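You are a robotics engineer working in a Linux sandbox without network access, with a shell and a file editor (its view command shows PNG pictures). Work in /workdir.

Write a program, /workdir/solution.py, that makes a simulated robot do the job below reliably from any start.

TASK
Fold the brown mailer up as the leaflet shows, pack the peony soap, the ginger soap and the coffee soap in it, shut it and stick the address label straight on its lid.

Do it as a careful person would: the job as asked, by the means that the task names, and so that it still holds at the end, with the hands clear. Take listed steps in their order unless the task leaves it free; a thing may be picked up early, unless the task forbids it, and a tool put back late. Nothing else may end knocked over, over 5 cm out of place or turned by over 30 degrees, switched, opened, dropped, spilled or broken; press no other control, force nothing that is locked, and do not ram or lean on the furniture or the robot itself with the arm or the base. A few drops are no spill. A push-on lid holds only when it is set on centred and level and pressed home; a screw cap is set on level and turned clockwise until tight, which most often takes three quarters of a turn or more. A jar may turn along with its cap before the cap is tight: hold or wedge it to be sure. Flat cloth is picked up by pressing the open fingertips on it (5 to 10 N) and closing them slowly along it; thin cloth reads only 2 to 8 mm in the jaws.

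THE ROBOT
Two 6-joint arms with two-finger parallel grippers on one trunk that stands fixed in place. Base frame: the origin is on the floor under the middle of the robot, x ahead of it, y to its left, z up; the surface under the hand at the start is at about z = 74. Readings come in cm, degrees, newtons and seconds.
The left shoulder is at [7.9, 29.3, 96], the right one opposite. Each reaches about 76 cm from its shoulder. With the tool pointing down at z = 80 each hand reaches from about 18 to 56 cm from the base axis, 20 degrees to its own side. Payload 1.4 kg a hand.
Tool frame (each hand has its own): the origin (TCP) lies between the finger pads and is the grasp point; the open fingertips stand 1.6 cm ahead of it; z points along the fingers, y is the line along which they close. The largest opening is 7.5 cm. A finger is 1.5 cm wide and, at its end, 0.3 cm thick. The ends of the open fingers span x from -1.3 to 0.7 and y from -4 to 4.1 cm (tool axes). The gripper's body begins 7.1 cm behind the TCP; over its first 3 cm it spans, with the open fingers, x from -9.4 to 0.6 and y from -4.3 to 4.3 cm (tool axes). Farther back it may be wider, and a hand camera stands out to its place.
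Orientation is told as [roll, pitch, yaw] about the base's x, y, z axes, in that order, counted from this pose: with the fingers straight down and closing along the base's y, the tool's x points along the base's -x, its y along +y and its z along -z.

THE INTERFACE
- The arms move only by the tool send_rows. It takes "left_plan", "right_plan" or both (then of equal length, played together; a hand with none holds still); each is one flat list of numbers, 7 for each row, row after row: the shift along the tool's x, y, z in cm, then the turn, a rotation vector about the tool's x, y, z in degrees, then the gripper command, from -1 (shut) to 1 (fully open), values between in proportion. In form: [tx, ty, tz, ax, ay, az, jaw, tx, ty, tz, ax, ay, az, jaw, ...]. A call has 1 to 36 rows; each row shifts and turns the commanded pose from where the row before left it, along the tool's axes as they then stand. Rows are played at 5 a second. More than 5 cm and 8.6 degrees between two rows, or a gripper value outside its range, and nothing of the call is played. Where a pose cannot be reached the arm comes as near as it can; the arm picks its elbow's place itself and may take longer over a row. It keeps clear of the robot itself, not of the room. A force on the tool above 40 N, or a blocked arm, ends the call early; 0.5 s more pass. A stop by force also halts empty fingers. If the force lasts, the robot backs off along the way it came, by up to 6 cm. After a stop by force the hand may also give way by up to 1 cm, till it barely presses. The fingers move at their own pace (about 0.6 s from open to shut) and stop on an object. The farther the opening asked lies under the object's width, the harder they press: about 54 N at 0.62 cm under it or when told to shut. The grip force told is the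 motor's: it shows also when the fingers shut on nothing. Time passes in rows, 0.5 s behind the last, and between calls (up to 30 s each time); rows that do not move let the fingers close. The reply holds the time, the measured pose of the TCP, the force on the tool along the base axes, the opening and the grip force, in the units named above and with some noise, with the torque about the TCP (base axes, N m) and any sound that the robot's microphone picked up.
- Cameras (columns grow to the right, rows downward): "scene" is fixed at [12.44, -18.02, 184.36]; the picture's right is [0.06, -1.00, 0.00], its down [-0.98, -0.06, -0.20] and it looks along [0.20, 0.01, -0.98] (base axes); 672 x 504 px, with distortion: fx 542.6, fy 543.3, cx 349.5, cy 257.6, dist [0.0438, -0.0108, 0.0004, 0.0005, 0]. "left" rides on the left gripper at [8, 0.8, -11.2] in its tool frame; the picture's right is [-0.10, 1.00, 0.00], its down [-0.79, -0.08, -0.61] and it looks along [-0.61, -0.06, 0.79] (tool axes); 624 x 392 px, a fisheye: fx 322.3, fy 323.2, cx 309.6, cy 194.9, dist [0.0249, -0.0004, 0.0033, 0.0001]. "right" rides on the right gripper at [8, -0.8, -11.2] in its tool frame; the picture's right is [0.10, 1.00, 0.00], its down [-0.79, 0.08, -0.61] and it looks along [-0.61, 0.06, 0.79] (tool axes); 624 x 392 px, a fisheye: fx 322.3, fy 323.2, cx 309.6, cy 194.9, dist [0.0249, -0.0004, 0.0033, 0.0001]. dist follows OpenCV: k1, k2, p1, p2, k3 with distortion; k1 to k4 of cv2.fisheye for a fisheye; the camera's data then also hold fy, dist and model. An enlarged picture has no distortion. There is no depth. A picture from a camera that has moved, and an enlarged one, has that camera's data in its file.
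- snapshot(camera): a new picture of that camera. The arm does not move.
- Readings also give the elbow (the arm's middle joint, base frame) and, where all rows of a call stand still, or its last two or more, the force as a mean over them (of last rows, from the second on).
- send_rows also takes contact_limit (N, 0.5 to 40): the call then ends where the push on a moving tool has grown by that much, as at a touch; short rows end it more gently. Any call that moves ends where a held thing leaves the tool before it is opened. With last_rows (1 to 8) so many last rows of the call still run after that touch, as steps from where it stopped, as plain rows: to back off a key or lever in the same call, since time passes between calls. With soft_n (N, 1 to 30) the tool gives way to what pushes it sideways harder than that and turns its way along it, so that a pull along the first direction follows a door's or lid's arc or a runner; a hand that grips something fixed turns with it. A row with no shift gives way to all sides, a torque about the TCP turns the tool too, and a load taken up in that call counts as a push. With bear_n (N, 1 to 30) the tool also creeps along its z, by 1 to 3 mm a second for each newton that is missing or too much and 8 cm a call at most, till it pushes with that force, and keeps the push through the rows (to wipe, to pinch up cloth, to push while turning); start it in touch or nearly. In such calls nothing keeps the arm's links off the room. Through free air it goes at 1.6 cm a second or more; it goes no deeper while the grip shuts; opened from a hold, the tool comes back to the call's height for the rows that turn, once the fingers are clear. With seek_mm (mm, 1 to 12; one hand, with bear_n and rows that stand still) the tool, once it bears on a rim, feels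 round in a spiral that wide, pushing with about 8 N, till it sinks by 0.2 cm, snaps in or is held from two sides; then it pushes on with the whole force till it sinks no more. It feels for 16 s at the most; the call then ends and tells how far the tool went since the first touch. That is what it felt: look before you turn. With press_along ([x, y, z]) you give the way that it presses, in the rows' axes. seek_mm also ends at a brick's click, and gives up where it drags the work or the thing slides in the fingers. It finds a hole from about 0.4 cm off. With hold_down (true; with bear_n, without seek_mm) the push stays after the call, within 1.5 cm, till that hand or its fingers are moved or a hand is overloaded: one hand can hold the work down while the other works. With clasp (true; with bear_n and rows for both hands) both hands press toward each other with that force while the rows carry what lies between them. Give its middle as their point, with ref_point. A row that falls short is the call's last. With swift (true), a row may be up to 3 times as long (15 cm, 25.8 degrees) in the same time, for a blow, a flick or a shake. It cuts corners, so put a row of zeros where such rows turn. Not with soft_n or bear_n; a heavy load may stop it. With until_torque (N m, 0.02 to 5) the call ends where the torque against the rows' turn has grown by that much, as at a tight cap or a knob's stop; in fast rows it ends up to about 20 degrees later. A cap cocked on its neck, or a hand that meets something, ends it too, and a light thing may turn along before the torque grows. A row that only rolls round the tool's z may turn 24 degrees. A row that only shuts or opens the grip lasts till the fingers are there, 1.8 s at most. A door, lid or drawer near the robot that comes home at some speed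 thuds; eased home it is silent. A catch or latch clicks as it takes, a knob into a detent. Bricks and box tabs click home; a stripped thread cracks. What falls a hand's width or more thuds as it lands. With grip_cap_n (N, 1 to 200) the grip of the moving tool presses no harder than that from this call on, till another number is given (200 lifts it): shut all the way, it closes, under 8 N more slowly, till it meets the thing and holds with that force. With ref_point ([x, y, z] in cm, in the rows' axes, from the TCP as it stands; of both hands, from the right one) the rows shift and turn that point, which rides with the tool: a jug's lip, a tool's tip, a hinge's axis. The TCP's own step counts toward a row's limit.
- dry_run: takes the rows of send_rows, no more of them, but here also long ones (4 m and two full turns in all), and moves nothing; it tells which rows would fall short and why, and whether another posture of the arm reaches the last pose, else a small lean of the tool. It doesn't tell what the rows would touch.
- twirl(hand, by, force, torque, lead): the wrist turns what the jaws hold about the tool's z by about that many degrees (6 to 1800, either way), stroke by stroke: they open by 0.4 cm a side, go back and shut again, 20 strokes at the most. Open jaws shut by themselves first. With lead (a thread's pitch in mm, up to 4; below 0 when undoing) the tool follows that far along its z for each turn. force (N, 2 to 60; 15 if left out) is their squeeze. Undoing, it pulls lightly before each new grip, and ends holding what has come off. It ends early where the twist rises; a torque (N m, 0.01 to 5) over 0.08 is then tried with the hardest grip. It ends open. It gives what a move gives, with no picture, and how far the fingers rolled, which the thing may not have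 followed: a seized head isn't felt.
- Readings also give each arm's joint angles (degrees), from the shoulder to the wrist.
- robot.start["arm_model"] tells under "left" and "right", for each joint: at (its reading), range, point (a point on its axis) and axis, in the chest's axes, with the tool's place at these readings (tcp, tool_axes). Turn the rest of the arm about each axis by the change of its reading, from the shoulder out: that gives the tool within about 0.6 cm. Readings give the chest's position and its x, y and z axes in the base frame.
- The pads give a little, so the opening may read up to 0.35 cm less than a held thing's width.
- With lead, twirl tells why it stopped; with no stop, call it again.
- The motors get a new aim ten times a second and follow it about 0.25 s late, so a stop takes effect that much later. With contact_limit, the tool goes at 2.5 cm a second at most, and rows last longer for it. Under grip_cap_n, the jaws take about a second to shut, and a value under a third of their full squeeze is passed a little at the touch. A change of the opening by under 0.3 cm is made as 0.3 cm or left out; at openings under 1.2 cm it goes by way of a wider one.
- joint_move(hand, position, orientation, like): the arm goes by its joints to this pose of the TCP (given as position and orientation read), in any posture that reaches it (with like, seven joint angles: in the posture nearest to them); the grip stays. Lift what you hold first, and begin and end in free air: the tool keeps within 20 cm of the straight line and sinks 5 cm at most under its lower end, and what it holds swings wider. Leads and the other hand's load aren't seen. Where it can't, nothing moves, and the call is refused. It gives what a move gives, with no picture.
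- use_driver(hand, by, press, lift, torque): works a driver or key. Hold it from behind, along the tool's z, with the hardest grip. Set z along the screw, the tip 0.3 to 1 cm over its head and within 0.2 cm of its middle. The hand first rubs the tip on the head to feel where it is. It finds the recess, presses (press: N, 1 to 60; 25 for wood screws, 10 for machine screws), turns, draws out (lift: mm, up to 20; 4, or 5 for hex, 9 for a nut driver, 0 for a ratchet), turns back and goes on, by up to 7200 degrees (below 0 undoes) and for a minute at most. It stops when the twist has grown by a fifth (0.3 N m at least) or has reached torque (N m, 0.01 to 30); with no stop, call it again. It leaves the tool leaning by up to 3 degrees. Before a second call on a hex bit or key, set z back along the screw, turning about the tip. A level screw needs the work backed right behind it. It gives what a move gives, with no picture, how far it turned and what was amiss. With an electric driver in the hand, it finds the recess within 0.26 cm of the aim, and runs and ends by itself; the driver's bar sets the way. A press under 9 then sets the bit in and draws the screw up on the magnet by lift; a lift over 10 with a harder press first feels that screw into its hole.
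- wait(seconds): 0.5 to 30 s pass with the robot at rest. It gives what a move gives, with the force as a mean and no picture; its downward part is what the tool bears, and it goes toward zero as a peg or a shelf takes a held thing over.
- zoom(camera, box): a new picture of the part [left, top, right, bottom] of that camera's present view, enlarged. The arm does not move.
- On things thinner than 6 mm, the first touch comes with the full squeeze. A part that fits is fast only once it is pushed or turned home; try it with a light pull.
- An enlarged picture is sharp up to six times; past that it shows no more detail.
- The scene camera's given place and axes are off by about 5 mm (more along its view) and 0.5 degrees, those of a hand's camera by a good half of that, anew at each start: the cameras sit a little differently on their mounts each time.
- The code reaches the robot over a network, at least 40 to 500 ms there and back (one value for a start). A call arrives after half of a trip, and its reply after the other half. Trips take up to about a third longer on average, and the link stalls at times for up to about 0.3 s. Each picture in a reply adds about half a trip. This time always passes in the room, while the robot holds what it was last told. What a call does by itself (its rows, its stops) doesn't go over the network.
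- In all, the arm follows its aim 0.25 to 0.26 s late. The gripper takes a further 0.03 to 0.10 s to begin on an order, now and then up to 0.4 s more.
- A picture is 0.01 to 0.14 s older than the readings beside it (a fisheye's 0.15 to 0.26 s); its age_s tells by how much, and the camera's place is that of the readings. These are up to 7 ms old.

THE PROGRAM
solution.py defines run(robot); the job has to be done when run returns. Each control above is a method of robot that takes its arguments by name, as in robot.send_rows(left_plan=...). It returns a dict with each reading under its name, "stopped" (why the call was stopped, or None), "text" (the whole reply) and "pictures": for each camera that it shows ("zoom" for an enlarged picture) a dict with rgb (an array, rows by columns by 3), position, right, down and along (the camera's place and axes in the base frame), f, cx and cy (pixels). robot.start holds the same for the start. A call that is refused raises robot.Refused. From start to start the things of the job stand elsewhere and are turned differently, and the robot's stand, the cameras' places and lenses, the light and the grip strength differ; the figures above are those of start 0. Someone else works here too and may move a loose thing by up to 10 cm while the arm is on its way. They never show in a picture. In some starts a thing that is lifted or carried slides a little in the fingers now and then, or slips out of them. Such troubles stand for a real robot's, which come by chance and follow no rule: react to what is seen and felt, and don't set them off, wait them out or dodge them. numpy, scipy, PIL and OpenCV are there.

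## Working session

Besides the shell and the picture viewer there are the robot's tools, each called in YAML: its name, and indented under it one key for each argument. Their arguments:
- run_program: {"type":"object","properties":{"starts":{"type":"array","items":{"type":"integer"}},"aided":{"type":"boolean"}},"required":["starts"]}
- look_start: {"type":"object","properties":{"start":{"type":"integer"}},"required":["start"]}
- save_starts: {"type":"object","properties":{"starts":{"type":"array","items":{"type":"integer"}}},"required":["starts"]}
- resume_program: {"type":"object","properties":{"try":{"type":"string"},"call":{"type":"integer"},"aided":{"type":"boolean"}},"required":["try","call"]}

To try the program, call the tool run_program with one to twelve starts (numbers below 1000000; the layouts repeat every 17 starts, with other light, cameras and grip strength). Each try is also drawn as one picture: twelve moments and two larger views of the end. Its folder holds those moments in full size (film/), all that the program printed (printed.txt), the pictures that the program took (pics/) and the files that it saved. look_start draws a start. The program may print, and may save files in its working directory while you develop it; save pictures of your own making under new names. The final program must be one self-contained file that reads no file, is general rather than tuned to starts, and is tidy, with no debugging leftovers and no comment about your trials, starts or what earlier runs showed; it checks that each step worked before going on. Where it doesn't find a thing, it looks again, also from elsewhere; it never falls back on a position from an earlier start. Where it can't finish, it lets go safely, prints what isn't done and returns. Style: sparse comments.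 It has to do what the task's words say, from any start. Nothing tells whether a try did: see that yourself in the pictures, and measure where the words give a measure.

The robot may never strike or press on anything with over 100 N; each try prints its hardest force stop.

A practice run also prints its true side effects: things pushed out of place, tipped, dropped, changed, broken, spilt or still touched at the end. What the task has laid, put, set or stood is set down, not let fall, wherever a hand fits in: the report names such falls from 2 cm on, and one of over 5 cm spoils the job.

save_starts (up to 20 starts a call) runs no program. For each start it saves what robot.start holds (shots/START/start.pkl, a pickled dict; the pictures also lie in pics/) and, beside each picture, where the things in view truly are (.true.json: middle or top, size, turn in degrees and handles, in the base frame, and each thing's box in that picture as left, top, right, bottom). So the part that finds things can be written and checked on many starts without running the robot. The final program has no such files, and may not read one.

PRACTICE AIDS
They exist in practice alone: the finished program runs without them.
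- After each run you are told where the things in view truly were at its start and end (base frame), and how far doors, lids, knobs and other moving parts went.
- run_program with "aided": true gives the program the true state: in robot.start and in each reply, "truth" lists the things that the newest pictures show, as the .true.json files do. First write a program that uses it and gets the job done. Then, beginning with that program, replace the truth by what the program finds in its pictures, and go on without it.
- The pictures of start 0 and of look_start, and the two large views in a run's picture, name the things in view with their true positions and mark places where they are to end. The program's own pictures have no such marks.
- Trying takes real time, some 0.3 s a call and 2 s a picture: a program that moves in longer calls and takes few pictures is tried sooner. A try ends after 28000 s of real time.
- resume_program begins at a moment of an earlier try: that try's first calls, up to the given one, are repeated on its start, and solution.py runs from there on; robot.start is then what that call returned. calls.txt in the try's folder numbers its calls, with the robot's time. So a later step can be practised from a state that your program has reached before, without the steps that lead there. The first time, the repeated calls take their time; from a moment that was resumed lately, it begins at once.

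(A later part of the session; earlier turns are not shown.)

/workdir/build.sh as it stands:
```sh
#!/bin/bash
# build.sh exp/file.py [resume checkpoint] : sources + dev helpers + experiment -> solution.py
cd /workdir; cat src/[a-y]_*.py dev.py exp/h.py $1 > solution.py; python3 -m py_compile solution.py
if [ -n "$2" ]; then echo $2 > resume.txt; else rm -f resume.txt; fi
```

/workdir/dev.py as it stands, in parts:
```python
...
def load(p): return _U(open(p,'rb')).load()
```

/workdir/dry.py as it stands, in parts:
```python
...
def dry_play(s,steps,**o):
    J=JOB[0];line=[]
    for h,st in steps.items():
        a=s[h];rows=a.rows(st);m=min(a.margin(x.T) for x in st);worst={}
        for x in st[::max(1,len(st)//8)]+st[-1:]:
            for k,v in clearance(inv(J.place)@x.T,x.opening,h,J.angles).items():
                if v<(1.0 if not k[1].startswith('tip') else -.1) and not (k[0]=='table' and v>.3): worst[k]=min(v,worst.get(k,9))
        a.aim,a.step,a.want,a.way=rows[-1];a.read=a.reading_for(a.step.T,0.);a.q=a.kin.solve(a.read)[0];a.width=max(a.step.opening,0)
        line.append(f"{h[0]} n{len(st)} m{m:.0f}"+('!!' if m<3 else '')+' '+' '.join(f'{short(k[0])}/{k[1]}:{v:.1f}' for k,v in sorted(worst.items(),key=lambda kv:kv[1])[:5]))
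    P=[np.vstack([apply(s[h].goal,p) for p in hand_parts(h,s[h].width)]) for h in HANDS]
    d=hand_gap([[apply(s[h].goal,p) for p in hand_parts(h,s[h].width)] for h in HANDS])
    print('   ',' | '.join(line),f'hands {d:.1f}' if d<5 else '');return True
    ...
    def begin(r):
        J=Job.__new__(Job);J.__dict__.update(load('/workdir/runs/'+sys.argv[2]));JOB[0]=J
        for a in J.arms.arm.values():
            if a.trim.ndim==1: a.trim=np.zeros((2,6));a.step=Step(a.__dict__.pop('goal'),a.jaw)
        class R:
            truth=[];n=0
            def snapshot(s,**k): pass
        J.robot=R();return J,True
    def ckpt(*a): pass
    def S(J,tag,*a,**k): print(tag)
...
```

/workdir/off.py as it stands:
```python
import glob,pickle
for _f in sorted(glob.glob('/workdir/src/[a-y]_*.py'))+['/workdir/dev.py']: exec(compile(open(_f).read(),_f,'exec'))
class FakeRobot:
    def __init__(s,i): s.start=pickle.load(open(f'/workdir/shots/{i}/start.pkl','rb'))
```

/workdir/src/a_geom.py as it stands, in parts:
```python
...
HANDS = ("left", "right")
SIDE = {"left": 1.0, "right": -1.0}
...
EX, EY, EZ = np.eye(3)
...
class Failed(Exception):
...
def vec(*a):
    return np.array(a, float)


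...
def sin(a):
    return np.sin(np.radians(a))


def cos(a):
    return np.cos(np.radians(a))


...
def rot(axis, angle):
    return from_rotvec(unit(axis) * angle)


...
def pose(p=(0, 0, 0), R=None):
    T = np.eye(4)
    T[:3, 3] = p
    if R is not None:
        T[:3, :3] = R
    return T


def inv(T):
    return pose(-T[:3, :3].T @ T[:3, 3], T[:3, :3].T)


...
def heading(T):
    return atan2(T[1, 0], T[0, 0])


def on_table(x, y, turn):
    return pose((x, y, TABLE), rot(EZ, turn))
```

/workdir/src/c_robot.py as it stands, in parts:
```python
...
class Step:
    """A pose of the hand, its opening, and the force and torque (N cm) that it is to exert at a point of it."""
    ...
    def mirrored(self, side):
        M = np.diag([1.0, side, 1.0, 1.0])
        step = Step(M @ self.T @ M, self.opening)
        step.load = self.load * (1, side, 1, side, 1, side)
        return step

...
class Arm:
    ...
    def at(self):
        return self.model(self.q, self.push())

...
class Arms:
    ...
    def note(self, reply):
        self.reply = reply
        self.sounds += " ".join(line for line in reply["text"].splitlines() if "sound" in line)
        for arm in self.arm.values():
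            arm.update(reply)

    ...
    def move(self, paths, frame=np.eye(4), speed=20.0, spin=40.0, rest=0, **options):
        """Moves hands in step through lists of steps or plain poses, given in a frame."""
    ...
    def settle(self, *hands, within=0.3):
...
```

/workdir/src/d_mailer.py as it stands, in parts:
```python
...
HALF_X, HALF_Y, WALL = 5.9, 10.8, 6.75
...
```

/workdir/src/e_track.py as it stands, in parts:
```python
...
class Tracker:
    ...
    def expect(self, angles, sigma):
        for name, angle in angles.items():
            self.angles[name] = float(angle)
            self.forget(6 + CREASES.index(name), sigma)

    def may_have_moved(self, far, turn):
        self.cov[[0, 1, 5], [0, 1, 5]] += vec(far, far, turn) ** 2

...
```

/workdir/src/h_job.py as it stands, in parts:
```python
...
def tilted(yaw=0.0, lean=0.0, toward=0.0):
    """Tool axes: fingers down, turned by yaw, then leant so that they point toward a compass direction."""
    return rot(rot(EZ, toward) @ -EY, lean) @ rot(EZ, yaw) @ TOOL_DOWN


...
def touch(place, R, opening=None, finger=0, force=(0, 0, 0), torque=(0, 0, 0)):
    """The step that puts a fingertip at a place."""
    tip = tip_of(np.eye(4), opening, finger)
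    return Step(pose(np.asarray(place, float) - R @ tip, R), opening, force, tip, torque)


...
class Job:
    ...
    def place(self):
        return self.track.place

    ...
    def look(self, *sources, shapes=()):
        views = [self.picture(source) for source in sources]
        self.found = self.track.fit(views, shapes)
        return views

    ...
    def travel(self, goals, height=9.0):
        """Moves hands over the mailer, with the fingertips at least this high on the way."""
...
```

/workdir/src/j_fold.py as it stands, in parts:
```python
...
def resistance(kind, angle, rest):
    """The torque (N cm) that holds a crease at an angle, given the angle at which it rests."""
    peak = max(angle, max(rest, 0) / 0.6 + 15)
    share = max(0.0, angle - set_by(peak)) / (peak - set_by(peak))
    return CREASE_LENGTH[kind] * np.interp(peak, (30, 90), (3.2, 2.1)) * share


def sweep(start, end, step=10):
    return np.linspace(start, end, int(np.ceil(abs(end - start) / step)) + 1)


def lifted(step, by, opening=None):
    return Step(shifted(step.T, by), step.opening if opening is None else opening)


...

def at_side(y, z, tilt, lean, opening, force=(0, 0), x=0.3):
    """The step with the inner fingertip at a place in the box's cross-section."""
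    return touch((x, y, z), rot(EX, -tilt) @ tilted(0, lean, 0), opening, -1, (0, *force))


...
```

resume_program:
  try: "038_start10"
  call: 200
  aided: true

```text
start 10: the program ran to its end; ended at 394 s after 26 calls; force stops 0; side effects: parcel right back ear is still touched; parcel right dust is still touched; picture: runs/042_start10/film.png
truly, at the start (base frame, cm): brown mailer middle [37.3, -3.3, 74.1], turned -107.0 degrees; peony soap middle [35.1, 31.4, 75.0], turned -165.0 degrees; brown mailer inside top [37.7, -3.4, 74.3], turned -107.0 degrees; ginger soap middle [59.8, 26.1, 75.0], turned -124.0 degrees; coffee soap middle [49.0, 29.2, 75.0], turned -1.0 degrees; address label middle [38.6, -40.0, 81.6], turned -86.0 degrees; brown mailer right outer wall middle [33.2, -16.9, 74.1], turned to -0.0 degrees (shut 90.0, open 0.0); brown mailer front wall middle [28.4, -0.6, 74.1], turned to 0.0 degrees (shut 90.0, open 0.0); brown mailer right front ear middle [24.7, -13.2, 74.1], turned to -0.0 degrees (shut 90.0, open 0.0); brown mailer right wall top middle [32.1, -20.5, 74.1], turned to 0.0 degrees (shut 90.0, open 0.0); brown mailer back wall middle [46.2, -6.0, 74.1], turned to -0.0 degrees (shut 90.0, open 0.0); brown mailer right back ear middle [42.3, -18.5, 74.1], turned to 0.0 degrees (shut 90.0, open 0.0); brown mailer right inner wall middle [31.0, -24.0, 74.1], turned to 0.0 degrees (shut 90.0, open 0.0); brown mailer left front ear middle [32.3, 11.9, 74.1], turned to -0.0 degrees (shut 90.0, open 0.0); brown mailer left outer wall middle [41.4, 10.3, 74.1], turned to -0.0 degrees (shut 90.0, open 0.0); brown mailer right lid wing middle [51.4, -20.3, 74.1], turned to 0.0 degrees (shut 90.0, open 0.0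)
truly, at the end (base frame, cm): brown mailer middle [39.7, -1.2, 74.2], turned -97.0 degrees; peony soap middle [35.1, 31.4, 75.0], turned -165.0 degrees; brown mailer inside top [40.1, -1.2, 74.3], turned -97.0 degrees; ginger soap middle [59.8, 26.1, 75.0], turned -124.0 degrees; coffee soap middle [49.0, 29.2, 75.0], turned -1.0 degrees; address label middle [38.6, -40.0, 81.6], turned -86.0 degrees; brown mailer right back ear middle [41.9, -12.2, 77.5], turned to 86.5 degrees (shut 90.0, open 0.0); brown mailer left wall top middle [40.9, 9.3, 81.0], turned to 89.7 degrees (shut 90.0, open 0.0); brown mailer right front ear middle [35.2, -11.1, 77.5], turned to 91.9 degrees (shut 90.0, open 0.0); brown mailer right outer wall middle [38.1, -15.3, 74.2], turned to 0.5 degrees (shut 90.0, open 0.0); brown mailer left inner wall middle [40.9, 8.9, 77.6], turned to 89.7 degrees (shut 90.0, open 0.0); brown mailer left outer wall middle [41.0, 9.6, 77.6], turned to 89.6 degrees (shut 90.0, open 0.0); brown mailer left front ear middle [37.6, 9.6, 77.5], turned to 89.5 degrees (shut 90.0, open 0.0); brown mailer left lid wing middle [47.8, 10.2, 86.7], turned to 0.1 degrees (shut 90.0, open 0.0); brown mailer right lid wing middle [45.2, -14.1, 86.7], turned to -2.8 degrees (shut 90.0, open 0.0); brown mailer left back ear middle [44.3, 8.9, 77.5], turned to 89.5 degrees (shut 90.0, open 0.0)
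truly, parts that move: brown mailer right outer wall turns from 90 (shut) to 0 (open) degrees: -0 at the start, -0 to 0.5 on the way, 0.5 at the end; brown mailer front wall turns from 90 (shut) to 0 (open) degrees: 0 at the start, 0 to 83.1 on the way, 83.1 at the end; brown mailer right front ear turns from 90 (shut) to 0 (open) degrees: -0 at the start, -0 to 92 on the way, 91.9 at the end; brown mailer right wall top turns from 90 (shut) to 0 (open) degrees: 0 at the start, -0.5 to 0 on the way, -0.5 at the end; brown mailer back wall turns from 90 (shut) to 0 (open) degrees: -0 at the start, -0 to 87.5 on the way, 87.5 at the end; brown mailer right back ear turns from 90 (shut) to 0 (open) degrees: 0 at the start, 0 to 89.6 on the way, 86.5 at the end; brown mailer right inner wall turns from 90 (shut) to 0 (open) degrees: 0 at the start, 0 to 32.8 on the way, 32.8 at the end; brown mailer left front ear turns from 90 (shut) to 0 (open) degrees: -0 at the start, -0 to 92.5 on the way, 89.5 at the end
arc l[-0.3 8.3 8.8] e[-0.6 -0.5 0.7][-1. -2. -2.] x[-0. -1. -1.] w4.4 M[ 0.1 -0.1] -0 lbe90 lfe92 li60 lo86 lt8 rbe90 rfe92 
roll l[-0. 6.9 8.1] e[-0.3 0. 0. ][ 1. -2. -1.] x[-2. 0. -0.] w5.0 M[ 0.1 -0.1] -0 li69 lo90 lt12 
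roll l[0.1 6.2 5.7] e[-0.8 -0. -0.4][ 1. -1. -2.] x[-2. 0. -1.] w5.0 M[ 0.1 -0.1] -0 li101 
roll l[0.4 6.6 3.2] e[-1.3 -0.1 -1. ][ 1. 1. -2.] x[-1. -0. -1.] w4.4 M[ 0.1 -0.1] -0 lfe90 li129 lt9 
  !! 210 |stopped in row 3 (left hand): the held thing left the tool; the commanded pose is now the measured one
roll l[1.3 8. 2.5] e[-1.1 -0.1 -0.6][ 1. 2. -1.] x[ 4. -2. -8.] w2.9 g4 M[ 0.4 -0. ] -2 li132 lt24 rbe88 
  !! 212 |stopped in row 2 (left hand): the held thing left the tool; the commanded pose is now the measured one
roll l[1.9 9.5 2.3] e[-0.8 -0. -0.3][ 1. 2. -1.] x[ 4. -2. -5.] w1.4 g4 M[ 0.7 -0. ] -2 li123 lt50 rw-2 
  !! 214 |stopped in row 2 (left hand): the held thing left the tool; the commanded pose is now the measured one
p2.0 1.3 5 l[1.9 9.6 1.7] e[-0.8 -0.3 -0.3][ 0. 1. -1.] x[ 5. -0. -10.] w1.4 M[ 0.7 -0. ] -3 lt52 
      lo90.4 lt52.5 li122.1 lfe89.9 lbe90.0 [[40.8, 8.7, 78.0]]
p1.8 1.3 14 l[1.8 9.9 1.3] e[-0.9 -0.1 -0.5][ 1. 2. -1.] x[ 6. -0. -17.] w1.3 M[ 0.7 -0. ] -3 li101 lt78 
      lo89.6 lt78.2 li101.1 lfe89.5 lbe89.5 [[40.8, 8.9, 77.7]]
p1.6 1.3 20 l[1.7 9.9 1.2] e[-1. -0. -0.4][ 1. 2. -1.] x[ 7. -0. -22.] w1.3 M[ 0.7 -0. ] -3 li99 lt81 |heard: click, click
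      lo89.6 lt80.9 li98.8 lfe89.5 lbe89.5 [[40.9, 8.9, 77.7]]
p1.5 1.3 24 l[ 1.3 10.2 0.7] e[-1.4 0.2 -0.8][ 1. 3. -1.] x[ 7. -0. -24.] w1.3 M[ 0.7 -0. ] -3 li96 lt84 
      lo89.6 lt84.0 li96.3 lfe89.5 lbe89.5 [[40.9, 8.9, 77.7]]
p1.5 1.3 28 l[ 1.2 10.3 0.5] e[-1.5 0.3 -1. ][ 1. 3. -1.] x[ 7. -0. -27.] w1.3 M[ 0.7 -0. ] -3 li90 lt91 
      lo89.6 lt90.6 li89.8 lfe89.5 lbe89.5 [[40.9, 8.9, 77.6]]
p1.5 0.9 28 l[ 1.2 10.6 0.5] e[-1.5 0.5 -1. ][ 2. 3. -1.] x[ 7. 0. -26.] w0.9 g60 M[ 0.7 -0. ] -3  
      lo90.2 lt90.7 li89.8 lfe89.8 lbe89.8 [[40.9, 8.9, 77.6]]
p1.5 0.9 10 l[ 1.9 10.1 1.3] e[-0.8 -0.1 -0.2][ 1. 2. -1.] x[ 5. -0. -11.] w0.9 g60 M[ 0.7 -0. ] -3  
      lo90.1 lt90.8 li89.6 lfe89.7 lbe89.7 [[40.9, 8.9, 77.6]]
p2.5 3 0 l[3.7 8.9 3.2] e[ 1. -0.2 0.7][-1. -2. 1.] x[-1. 0. 1.] w3.0 M[ 0.7 -0. ] -3  
      lo89.6 lt89.7 li89.7 lfe89.5 lbe89.5 [[40.9, 8.9, 77.6]]
open M[ 0.7 -0. ] -3
```

```bash
cd /workdir
ls pics | head -30; ls runs | head -50 | tr '\n' ' '; ls runs/00[12]*/pics | head -40
```

```text
a.png
b.png
blank.png
blank_raw.png
grip.png
leaf.png
leaf2.png
m.png
m0.png
m1.png
m2.png
maps.png
002_start0 003_start0 004_start0 005_start16 006_start7 007_start7 008_start7 009_start7 010_start7 011_start7 012_start7 013_start7 014_start7 015_start10 015_start3 015_start7 016_start7 017_start7 018_start7 019_start7 020_start7 021_start7 022_start7 023_start7 024_start7 025_start10 026_start10 027_start10 028_start10 029_start10 030_start10 031_start10 032_start10 033_start10 034_start10 035_start10 036_start10 037_start10 038_start10 039_start10 040_start10 041_start10 042_start10 000_left.json
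000_left.png
000_right.json
000_right.png
000_scene.json
000_scene.png
001_zoom.json
001_zoom.png
```

View /workdir/pics/leaf2.png

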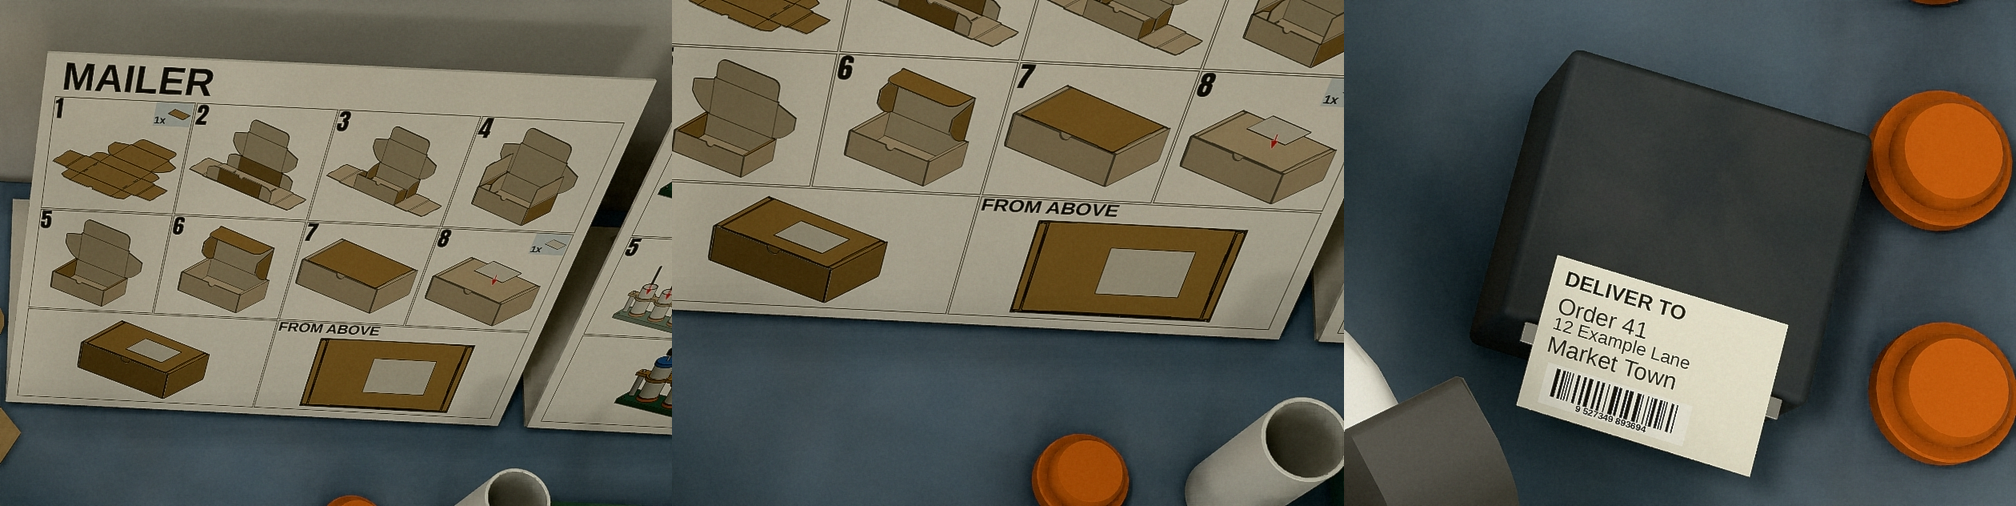

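```bash
cd /workdir; python3 - <<'E'
exec(open('off.py').read())
import json
for i in (0,10):
    t=json.load(open(f'shots/{i}/pics/000_scene.true.json'))
    t=t if isinstance(t,list) else t.get('things',t)
    for x in t:
        if 'mailer ' not in x['name'] or 'inside' in x['name'] or 'lid' in x['name']: print(i,x)
E
```

```text
0 {'name': 'brown mailer', 'centre': [45.0, -3.6, 74.1], 'size': [21.6, 11.8, 0.3], 'yaw': -120.0, 'tilt': 0, 'foot_top_z': [74.0, 74.3], 'box': [233, 161, 323, 262]}
0 {'name': 'peony soap', 'centre': [26.4, 17.3, 75.0], 'size': [7.6, 4.6, 2.0], 'yaw': 1.0, 'tilt': 0, 'foot_top_z': [74.0, 76.0], 'box': [166, 273, 195, 312]}
0 {'name': 'brown mailer inside', 'top': [45.4, -3.8, 74.3], 'size': [17.2, 9.1], 'yaw': -120.0}
0 {'name': 'ginger soap', 'centre': [38.5, 25.2, 75.0], 'size': [7.6, 4.6, 2.0], 'yaw': -83.0, 'tilt': 0, 'foot_top_z': [74.0, 76.0], 'box': [129, 219, 170, 245]}
0 {'name': 'coffee soap', 'centre': [50.2, 24.1, 75.0], 'size': [7.6, 4.6, 2.0], 'yaw': 161.0, 'tilt': 0, 'foot_top_z': [74.0, 76.0], 'box': [157, 188, 165, 199]}
0 {'name': 'address label', 'centre': [28.6, -42.6, 81.6], 'size': [9.0, 6.0, 0.0], 'yaw': -104.0, 'tilt': 0, 'foot_top_z': [81.5, 81.6], 'box': [458, 271, 511, 314]}
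10 {'name': 'brown mailer', 'centre': [37.3, -3.3, 74.1], 'size': [21.6, 11.8, 0.3], 'yaw': -107.0, 'tilt': 0, 'foot_top_z': [74.0, 74.3], 'box': [242, 248, 333, 335]}
10 {'name': 'peony soap', 'centre': [35.1, 31.4, 75.0], 'size': [7.6, 4.6, 2.0], 'yaw': -165.0, 'tilt': 0, 'foot_top_z': [74.0, 76.0]}
10 {'name': 'brown mailer inside', 'top': [37.7, -3.4, 74.3], 'size': [17.2, 9.1], 'yaw': -107.0}
10 {'name': 'ginger soap', 'centre': [59.8, 26.1, 75.0], 'size': [7.6, 4.6, 2.0], 'yaw': -124.0, 'tilt': 0, 'foot_top_z': [74.0, 76.0], 'box': [298, 186, 304, 192]}
10 {'name': 'coffee soap', 'centre': [49.0, 29.2, 75.0], 'size': [7.6, 4.6, 2.0], 'yaw': -1.0, 'tilt': 0, 'foot_top_z': [74.0, 76.0], 'box': [232, 184, 248, 204]}
10 {'name': 'address label', 'centre': [38.6, -40.0, 81.6], 'size': [9.0, 6.0, 0.0], 'yaw': -86.0, 'tilt': 0, 'foot_top_z': [81.5, 81.6], 'box': [389, 352, 460, 410]}
10 {'name': 'brown mailer right lid wing', 'centre': [51.4, -20.3, 74.1], 'handles': [[51.8, -23.1, 74.1]], 'moves': 'turns', 'axis': [-0.96, 0.29, 0.0], 'pivot': [52.0, -17.9, 74.1], 'now': 0.0, 'shut_open': [90.0, 0.0], 'box': [365, 287, 418, 316]}
```

```bash
cd /workdir; python3 - <<'E'
s=open('src/j_fold.py').read()
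a=s.index("def at_side(")
s=s[:a]+'''def at_side(y, z, tilt, lean, opening, force=(0, 0)):
    """The step with the inner fingertip at a place in the box's cross-section."""
    return touch((0.3 + (lean - 12) / 16, y, z), rot(EX, -tilt) @ tilted(0, lean, 0), opening, -1, (0, *force))


def astride_side(z, opening, press=0.0):
    """The step with a side wall between the fingers, leant so far that the palm reaches the wall's top."""
    return Step(at_side(10.5 - opening / 2, z, 0, 46, opening).T, opening, -press * EZ, (0.4, 0, -7))


def roll_side(job, hand):
    """Carries a side wall up, rolls its inner wall over the ears and presses on the top till the tabs click."""
    start = at_side(24.9, 2.1, 45, 12, 0)
    job.travel({hand: lifted(start, (1.5, 0, 0) * EY + 5 * EZ)})
    job.move({hand: [lifted(start, 0.7 * EY + 2 * EZ), start]}, speed=8, rest=1)
    job.arms.settle(hand)
    job.move({hand: [at_side(22.5, 1.7, 45, 12, 0), at_side(19.9, 1.7, 45, 12, 0)]}, speed=6, rest=1)
    arc = []
    for a in sweep(14, 104, 6):
        reach = np.interp(a, (14, 50, 104), (9.2, 8.9, 8.3))
        lean, opening = np.interp(a, (14, 85), (12, 38)), np.interp(a, (35, 75), (0, 4.5))
        arc.append(at_side(HALF_Y + reach * cos(a), 0.14 + reach * sin(a), 45, lean, opening,
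                           resistance("side", a - 8, 0) / 10 * vec(-sin(a), cos(a))))
    job.move({hand: arc}, speed=8, rest=1)
    S(job, 'arc', [hand], -1)
    job.move({hand: [at_side(6.9, 8.0, 35, 39, 4.9, (-2, -3)), at_side(6.2, 6.1, 15, 41, 5.0, (-2, -4)),
                     at_side(6.7, 4.3, 5, 44, 4.4, (-2, -3))]}, speed=5, rest=1)
    S(job, 'roll', [hand], -1)
    job.arms.sounds = ""
    job.move({hand: [at_side(8.0, 3.2, 0, 46, 3.0, (-2, -3)), astride_side(2.6, 1.5, 1), astride_side(2.0, 1.3, 5)]}, speed=5)
    S(job, 'roll', [hand], -1)
    for press in (21, 25, 28):
        job.move({hand: [astride_side(1.7, 1.3, x * press) for x in (0.6, 0.8, 1)]}, rest=2)
        S(job, 'press', [hand], -1)
        if job.arms.sounds.count("click") >= 2:
            break
    else:
        raise Failed(f"the {hand} side did not lock")
    job.move({hand: astride_side(1.7, 1.3, 3)}, rest=1)
    job.track.expect({hand + part: 90 for part in (" outer", " top", " inner", " front ear", " back ear")}, 0.3)
    job.track.expect({"front": 89.5, "back": 89.5}, 1)


def let_go(job, hands, opening=3.5, by=8 * EZ):
    steps = {h: Step(job.at(h), opening) for h in hands}
    job.move({h: [step, step, lifted(step, by)] for h, step in steps.items()}, speed=14)


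def carry_box(job, hand, place):
    """Slides the mailer to a new place by the side wall that is between the fingers."""
    job.move({hand: Step(job.at(hand), 0)}, rest=3)
    held = Step(job.at(hand), 0)
    job.track.place = place
    job.move({hand: held}, speed=10, spin=20, rest=1)
    job.move({hand: Step(held.T, 0, -12 * EZ, (0.4, 0, -4))}, rest=1)
    job.track.place = job.arms[hand].at @ inv(held.mirrored(SIDE[hand]).T)
    job.track.place = on_table(*job.place[:2, 3], heading(job.place))
    job.track.may_have_moved(0.8, 3)
'''
s=s.replace("(1.5, 0, 0) * EY + 5 * EZ","0.7 * EY + 5 * EZ")
open('src/j_fold.py','w').write(s)
s=open('src/c_robot.py').read()
s=s.replace('''if "sound" in line)''','''if line.startswith("heard"))''')
open('src/c_robot.py','w').write(s)
E
cat > exp/e23.py <<'E'
def run(robot):
    J,resumed=begin(robot)
    roll_side(J,'left')
    let_go(J,['right'])
    J.travel({'right':touch((-1,19,11),tilted(-30,27,-40),0)})
    carry_box(J,'left',J.place@pose((0,10,0)))
    J.look('right');S(J,'carried')
    roll_side(J,'right')
    let_go(J,HANDS)
    J.travel({h:touch((-2,15,13),tilted(-30,27,-40),7.5) for h in HANDS})
    J.track.may_have_moved(.6,2);J.look(*HANDS);S(J,'box',[])
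    ckpt(J,'box')
E
python3 dry.py exp/e23.py 038_start10/ck_back.pkl 2>&1| tail -42
```

```text
    l n11 m40  
    l n5 m40  
    l n6 m41 li/tipA:-0.4 li/tipB:-0.3 li/rootA:0.1 li/rootB:0.3 
    l n17 m35  
arc
    l n8 m37  
roll
    l n4 m46 lfe/rootB:0.0 lbe/rootB:0.4 lbe/rootA:0.5 lfe/body:0.7 lfe/rootA:0.8 
roll
    l n5 m46 lfe/rootB:0.0 lbe/rootB:0.4 lfe/body:0.5 lbe/rootA:0.6 lfe/rootA:0.8 
press
    l n5 m46 lfe/rootB:0.0 lbe/rootB:0.4 lfe/body:0.5 lbe/rootA:0.6 lfe/rootA:0.8 
press
    l n5 m46 lfe/rootB:0.0 lbe/rootB:0.4 lfe/body:0.5 lbe/rootA:0.6 lfe/rootA:0.8 
press
Traceback (most recent call last):
  File "/workdir/dry.py", line 62, in <module>
    exec(open(sys.argv[1]).read());run(None)
                                   ~~~^^^^^^
  File "<string>", line 3, in run
  File "/workdir/src/j_fold.py", line 252, in roll_side
    raise Failed(f"the {hand} side did not lock")
Failed: the left side did not lock
```

```bash
cd /workdir; sed -i "s/^    J=JOB\[0\];line=\[\]/    J=JOB[0];line=[];s.sounds+=' click click'/" dry.py; python3 dry.py exp/e23.py 038_start10/ck_back.pkl 2>&1| tail -24;  ./build.sh exp/e23.py 038_start10/ck_back.pkl
```

```text
    l n5 m46 lfe/rootB:0.0 lbe/rootB:0.4 lfe/body:0.5 lbe/rootA:0.6 lfe/rootA:0.8 
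press
    l n2 m46 lfe/rootB:0.0 lbe/rootB:0.4 lfe/body:0.5 lbe/rootA:0.6 lfe/rootA:0.8 
    r n5 m52 rw/body:-0.2 L/body:-0.1 T/body:-0.1 
    r n8 m45 T/body:-0.1 
    l n4 m46 li/rootB:-0.6 lt/rootB:-0.6 lo/tipA:-0.4 lt/rootA:-0.4 lo/rootA:-0.4 
    l n6 m34 li/rootA:-0.9 lt/rootA:-0.9 li/rootB:-0.6 lt/rootB:-0.6 lfe/rootA:-0.4 
    l n2 m34 li/rootB:-0.6 lt/rootB:-0.6 lo/tipA:-0.3 lo/rootA:-0.3 lt/rootA:-0.3 
carried
    r n11 m45  
    r n5 m46  
    r n6 m45 ri/rootB:-0.4 ri/tipB:-0.4 ri/tipA:-0.4 ri/rootA:0.0 
    r n17 m30 ri/rootB:0.5 
arc
    r n8 m37 rfe/rootB:0.8 
roll
    r n4 m52 rfe/rootA:0.2 rbe/rootA:0.4 rbe/rootB:0.5 rfe/rootB:0.6 rfe/body:0.8 
roll
    r n5 m52 rfe/rootA:0.2 rbe/rootA:0.4 rbe/rootB:0.6 rfe/body:0.6 rfe/rootB:0.7 
press
    r n2 m52 rfe/rootA:0.2 rbe/rootA:0.4 rbe/rootB:0.6 rfe/body:0.6 rfe/rootB:0.7 
    l n5 m34 lt/body:0.2 li/body:0.2 lo/body:0.3 lfe/body:0.5 | r n5 m52 rt/body:0.2 ri/body:0.2 ro/body:0.3 rfe/body:0.5 
    l n9 m38  | r n9 m52  
box
```

resume_program:
  try: "038_start10"
  call: 200
  aided: true

```text
start 10: the program crashed; ended at 379 s after 12 calls; force stops 0; side effects: parcel right back ear is still touched; parcel left side is still touched; parcel left inner is still touched; parcel right dust is still touched; parcel left roll is still touched; picture: runs/043_start10/film.png
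truly, at the start (base frame, cm): brown mailer middle [37.3, -3.3, 74.1], turned -107.0 degrees; peony soap middle [35.1, 31.4, 75.0], turned -165.0 degrees; brown mailer inside top [37.7, -3.4, 74.3], turned -107.0 degrees; ginger soap middle [59.8, 26.1, 75.0], turned -124.0 degrees; coffee soap middle [49.0, 29.2, 75.0], turned -1.0 degrees; address label middle [38.6, -40.0, 81.6], turned -86.0 degrees; brown mailer right outer wall middle [33.2, -16.9, 74.1], turned to -0.0 degrees (shut 90.0, open 0.0); brown mailer front wall middle [28.4, -0.6, 74.1], turned to 0.0 degrees (shut 90.0, open 0.0); brown mailer right front ear middle [24.7, -13.2, 74.1], turned to -0.0 degrees (shut 90.0, open 0.0); brown mailer right wall top middle [32.1, -20.5, 74.1], turned to 0.0 degrees (shut 90.0, open 0.0); brown mailer back wall middle [46.2, -6.0, 74.1], turned to -0.0 degrees (shut 90.0, open 0.0); brown mailer right back ear middle [42.3, -18.5, 74.1], turned to 0.0 degrees (shut 90.0, open 0.0); brown mailer right inner wall middle [31.0, -24.0, 74.1], turned to 0.0 degrees (shut 90.0, open 0.0); brown mailer left front ear middle [32.3, 11.9, 74.1], turned to -0.0 degrees (shut 90.0, open 0.0); brown mailer left outer wall middle [41.4, 10.3, 74.1], turned to -0.0 degrees (shut 90.0, open 0.0); brown mailer right lid wing middle [51.4, -20.3, 74.1], turned to 0.0 degrees (shut 90.0, open 0.0)
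truly, at the end (base frame, cm): brown mailer middle [39.5, -1.2, 74.1], turned -96.0 degrees; peony soap middle [35.1, 31.4, 75.0], turned -165.0 degrees; brown mailer inside top [39.9, -1.3, 74.3], turned -96.0 degrees; ginger soap middle [59.8, 26.1, 75.0], turned -124.0 degrees; coffee soap middle [49.0, 29.2, 75.0], turned -1.0 degrees; address label middle [38.6, -40.0, 81.6], turned -86.0 degrees; brown mailer left outer wall middle [40.6, 9.6, 77.6], turned to 89.8 degrees (shut 90.0, open 0.0); brown mailer left inner wall middle [40.5, 8.7, 77.8], turned to 107.3 degrees (shut 90.0, open 0.0); brown mailer right back ear middle [41.8, -12.2, 77.5], turned to 86.3 degrees (shut 90.0, open 0.0); brown mailer left back ear middle [43.9, 8.9, 77.5], turned to 89.5 degrees (shut 90.0, open 0.0); brown mailer left wall top middle [40.6, 9.2, 81.1], turned to 69.7 degrees (shut 90.0, open 0.0); brown mailer left front ear middle [36.9, 9.6, 77.7], turned to 89.5 degrees (shut 90.0, open 0.0); brown mailer right front ear middle [34.8, -11.2, 77.7], turned to 91.9 degrees (shut 90.0, open 0.0); brown mailer right outer wall middle [38.0, -15.4, 74.2], turned to 0.4 degrees (shut 90.0, open 0.0); brown mailer right lid wing middle [45.1, -14.1, 86.7], turned to -2.6 degrees (shut 90.0, open 0.0); brown mailer right wall top middle [37.7, -19.1, 74.2], turned to -0.5 degrees (shut 90.0, open 0.0)
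truly, parts that move: brown mailer right outer wall turns from 90 (shut) to 0 (open) degrees: -0 at the start, -0 to 0.5 on the way, 0.4 at the end; brown mailer front wall turns from 90 (shut) to 0 (open) degrees: 0 at the start, 0 to 83.1 on the way, 83.1 at the end; brown mailer right front ear turns from 90 (shut) to 0 (open) degrees: -0 at the start, -0 to 92 on the way, 91.9 at the end; brown mailer right wall top turns from 90 (shut) to 0 (open) degrees: 0 at the start, -0.5 to 0 on the way, -0.5 at the end; brown mailer back wall turns from 90 (shut) to 0 (open) degrees: -0 at the start, -0 to 87.5 on the way, 87.5 at the end; brown mailer right back ear turns from 90 (shut) to 0 (open) degrees: 0 at the start, 0 to 89.2 on the way, 86.3 at the end; brown mailer right inner wall turns from 90 (shut) to 0 (open) degrees: 0 at the start, 0 to 32.8 on the way, 32.8 at the end; brown mailer left front ear turns from 90 (shut) to 0 (open) degrees: -0 at the start, -0 to 92.5 on the way, 89.5 at the end
arc l[1.3 8.1 8.9] e[-0.6 -0.7 0.8][-1. -2. -2.] x[ 0. -1. -1.] w4.4 M[0.4 0.1] -2 lbe90 lfe92 li55 lo90 lt7 rbe88 rfe92 
roll l[2.3 6.6 4.2] e[-0. -0.1 -0.1][ 1. -2. -1.] x[ 0. -2. -6.] w4.4 M[ 0.5 -0. ] -2 li120 lt10 
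roll l[2.6 9.6 3.1] e[ 0.1 -0.2 1.1][ 1. -3. -1.] x[ 9. -2. -20.] w1.4 g8 M[ 0.5 -0. ] -2 lfe90 li126 lt47 
  !! 209 |stopped in row 4 (left hand): the held thing left the tool; the commanded pose is now the measured one
press l[ 2.3 10. 1.6] e[-0.2 0.1 -0.1][ 0. -1. 0.] x[ 4. -0. -21.] w1.2 M[ 0.5 -0. ] -2 li111 lt65 rw-2 
press l[ 1.8 10.2 1. ] e[-0.6 0.3 -0.7][1. 1. 0.] x[ 4. -0. -22.] w1.2 M[ 0.5 -0. ] -2 li107 lt70 rbe86 
press l[ 1.8 10.3 0.9] e[-0.7 0.4 -0.8][1. 1. 0.] x[ 4. -0. -23.] w1.2 M[ 0.5 -0. ] -2  
Traceback (most recent call last):
  File "solution.py", line 1360, in run
    roll_side(J,'left')
    ~~~~~~~~~^^^^^^^^^^
  File "solution.py", line 1225, in roll_side
    raise Failed(f"the {hand} side did not lock")
<run_path>.Failed: the left side did not lock
```

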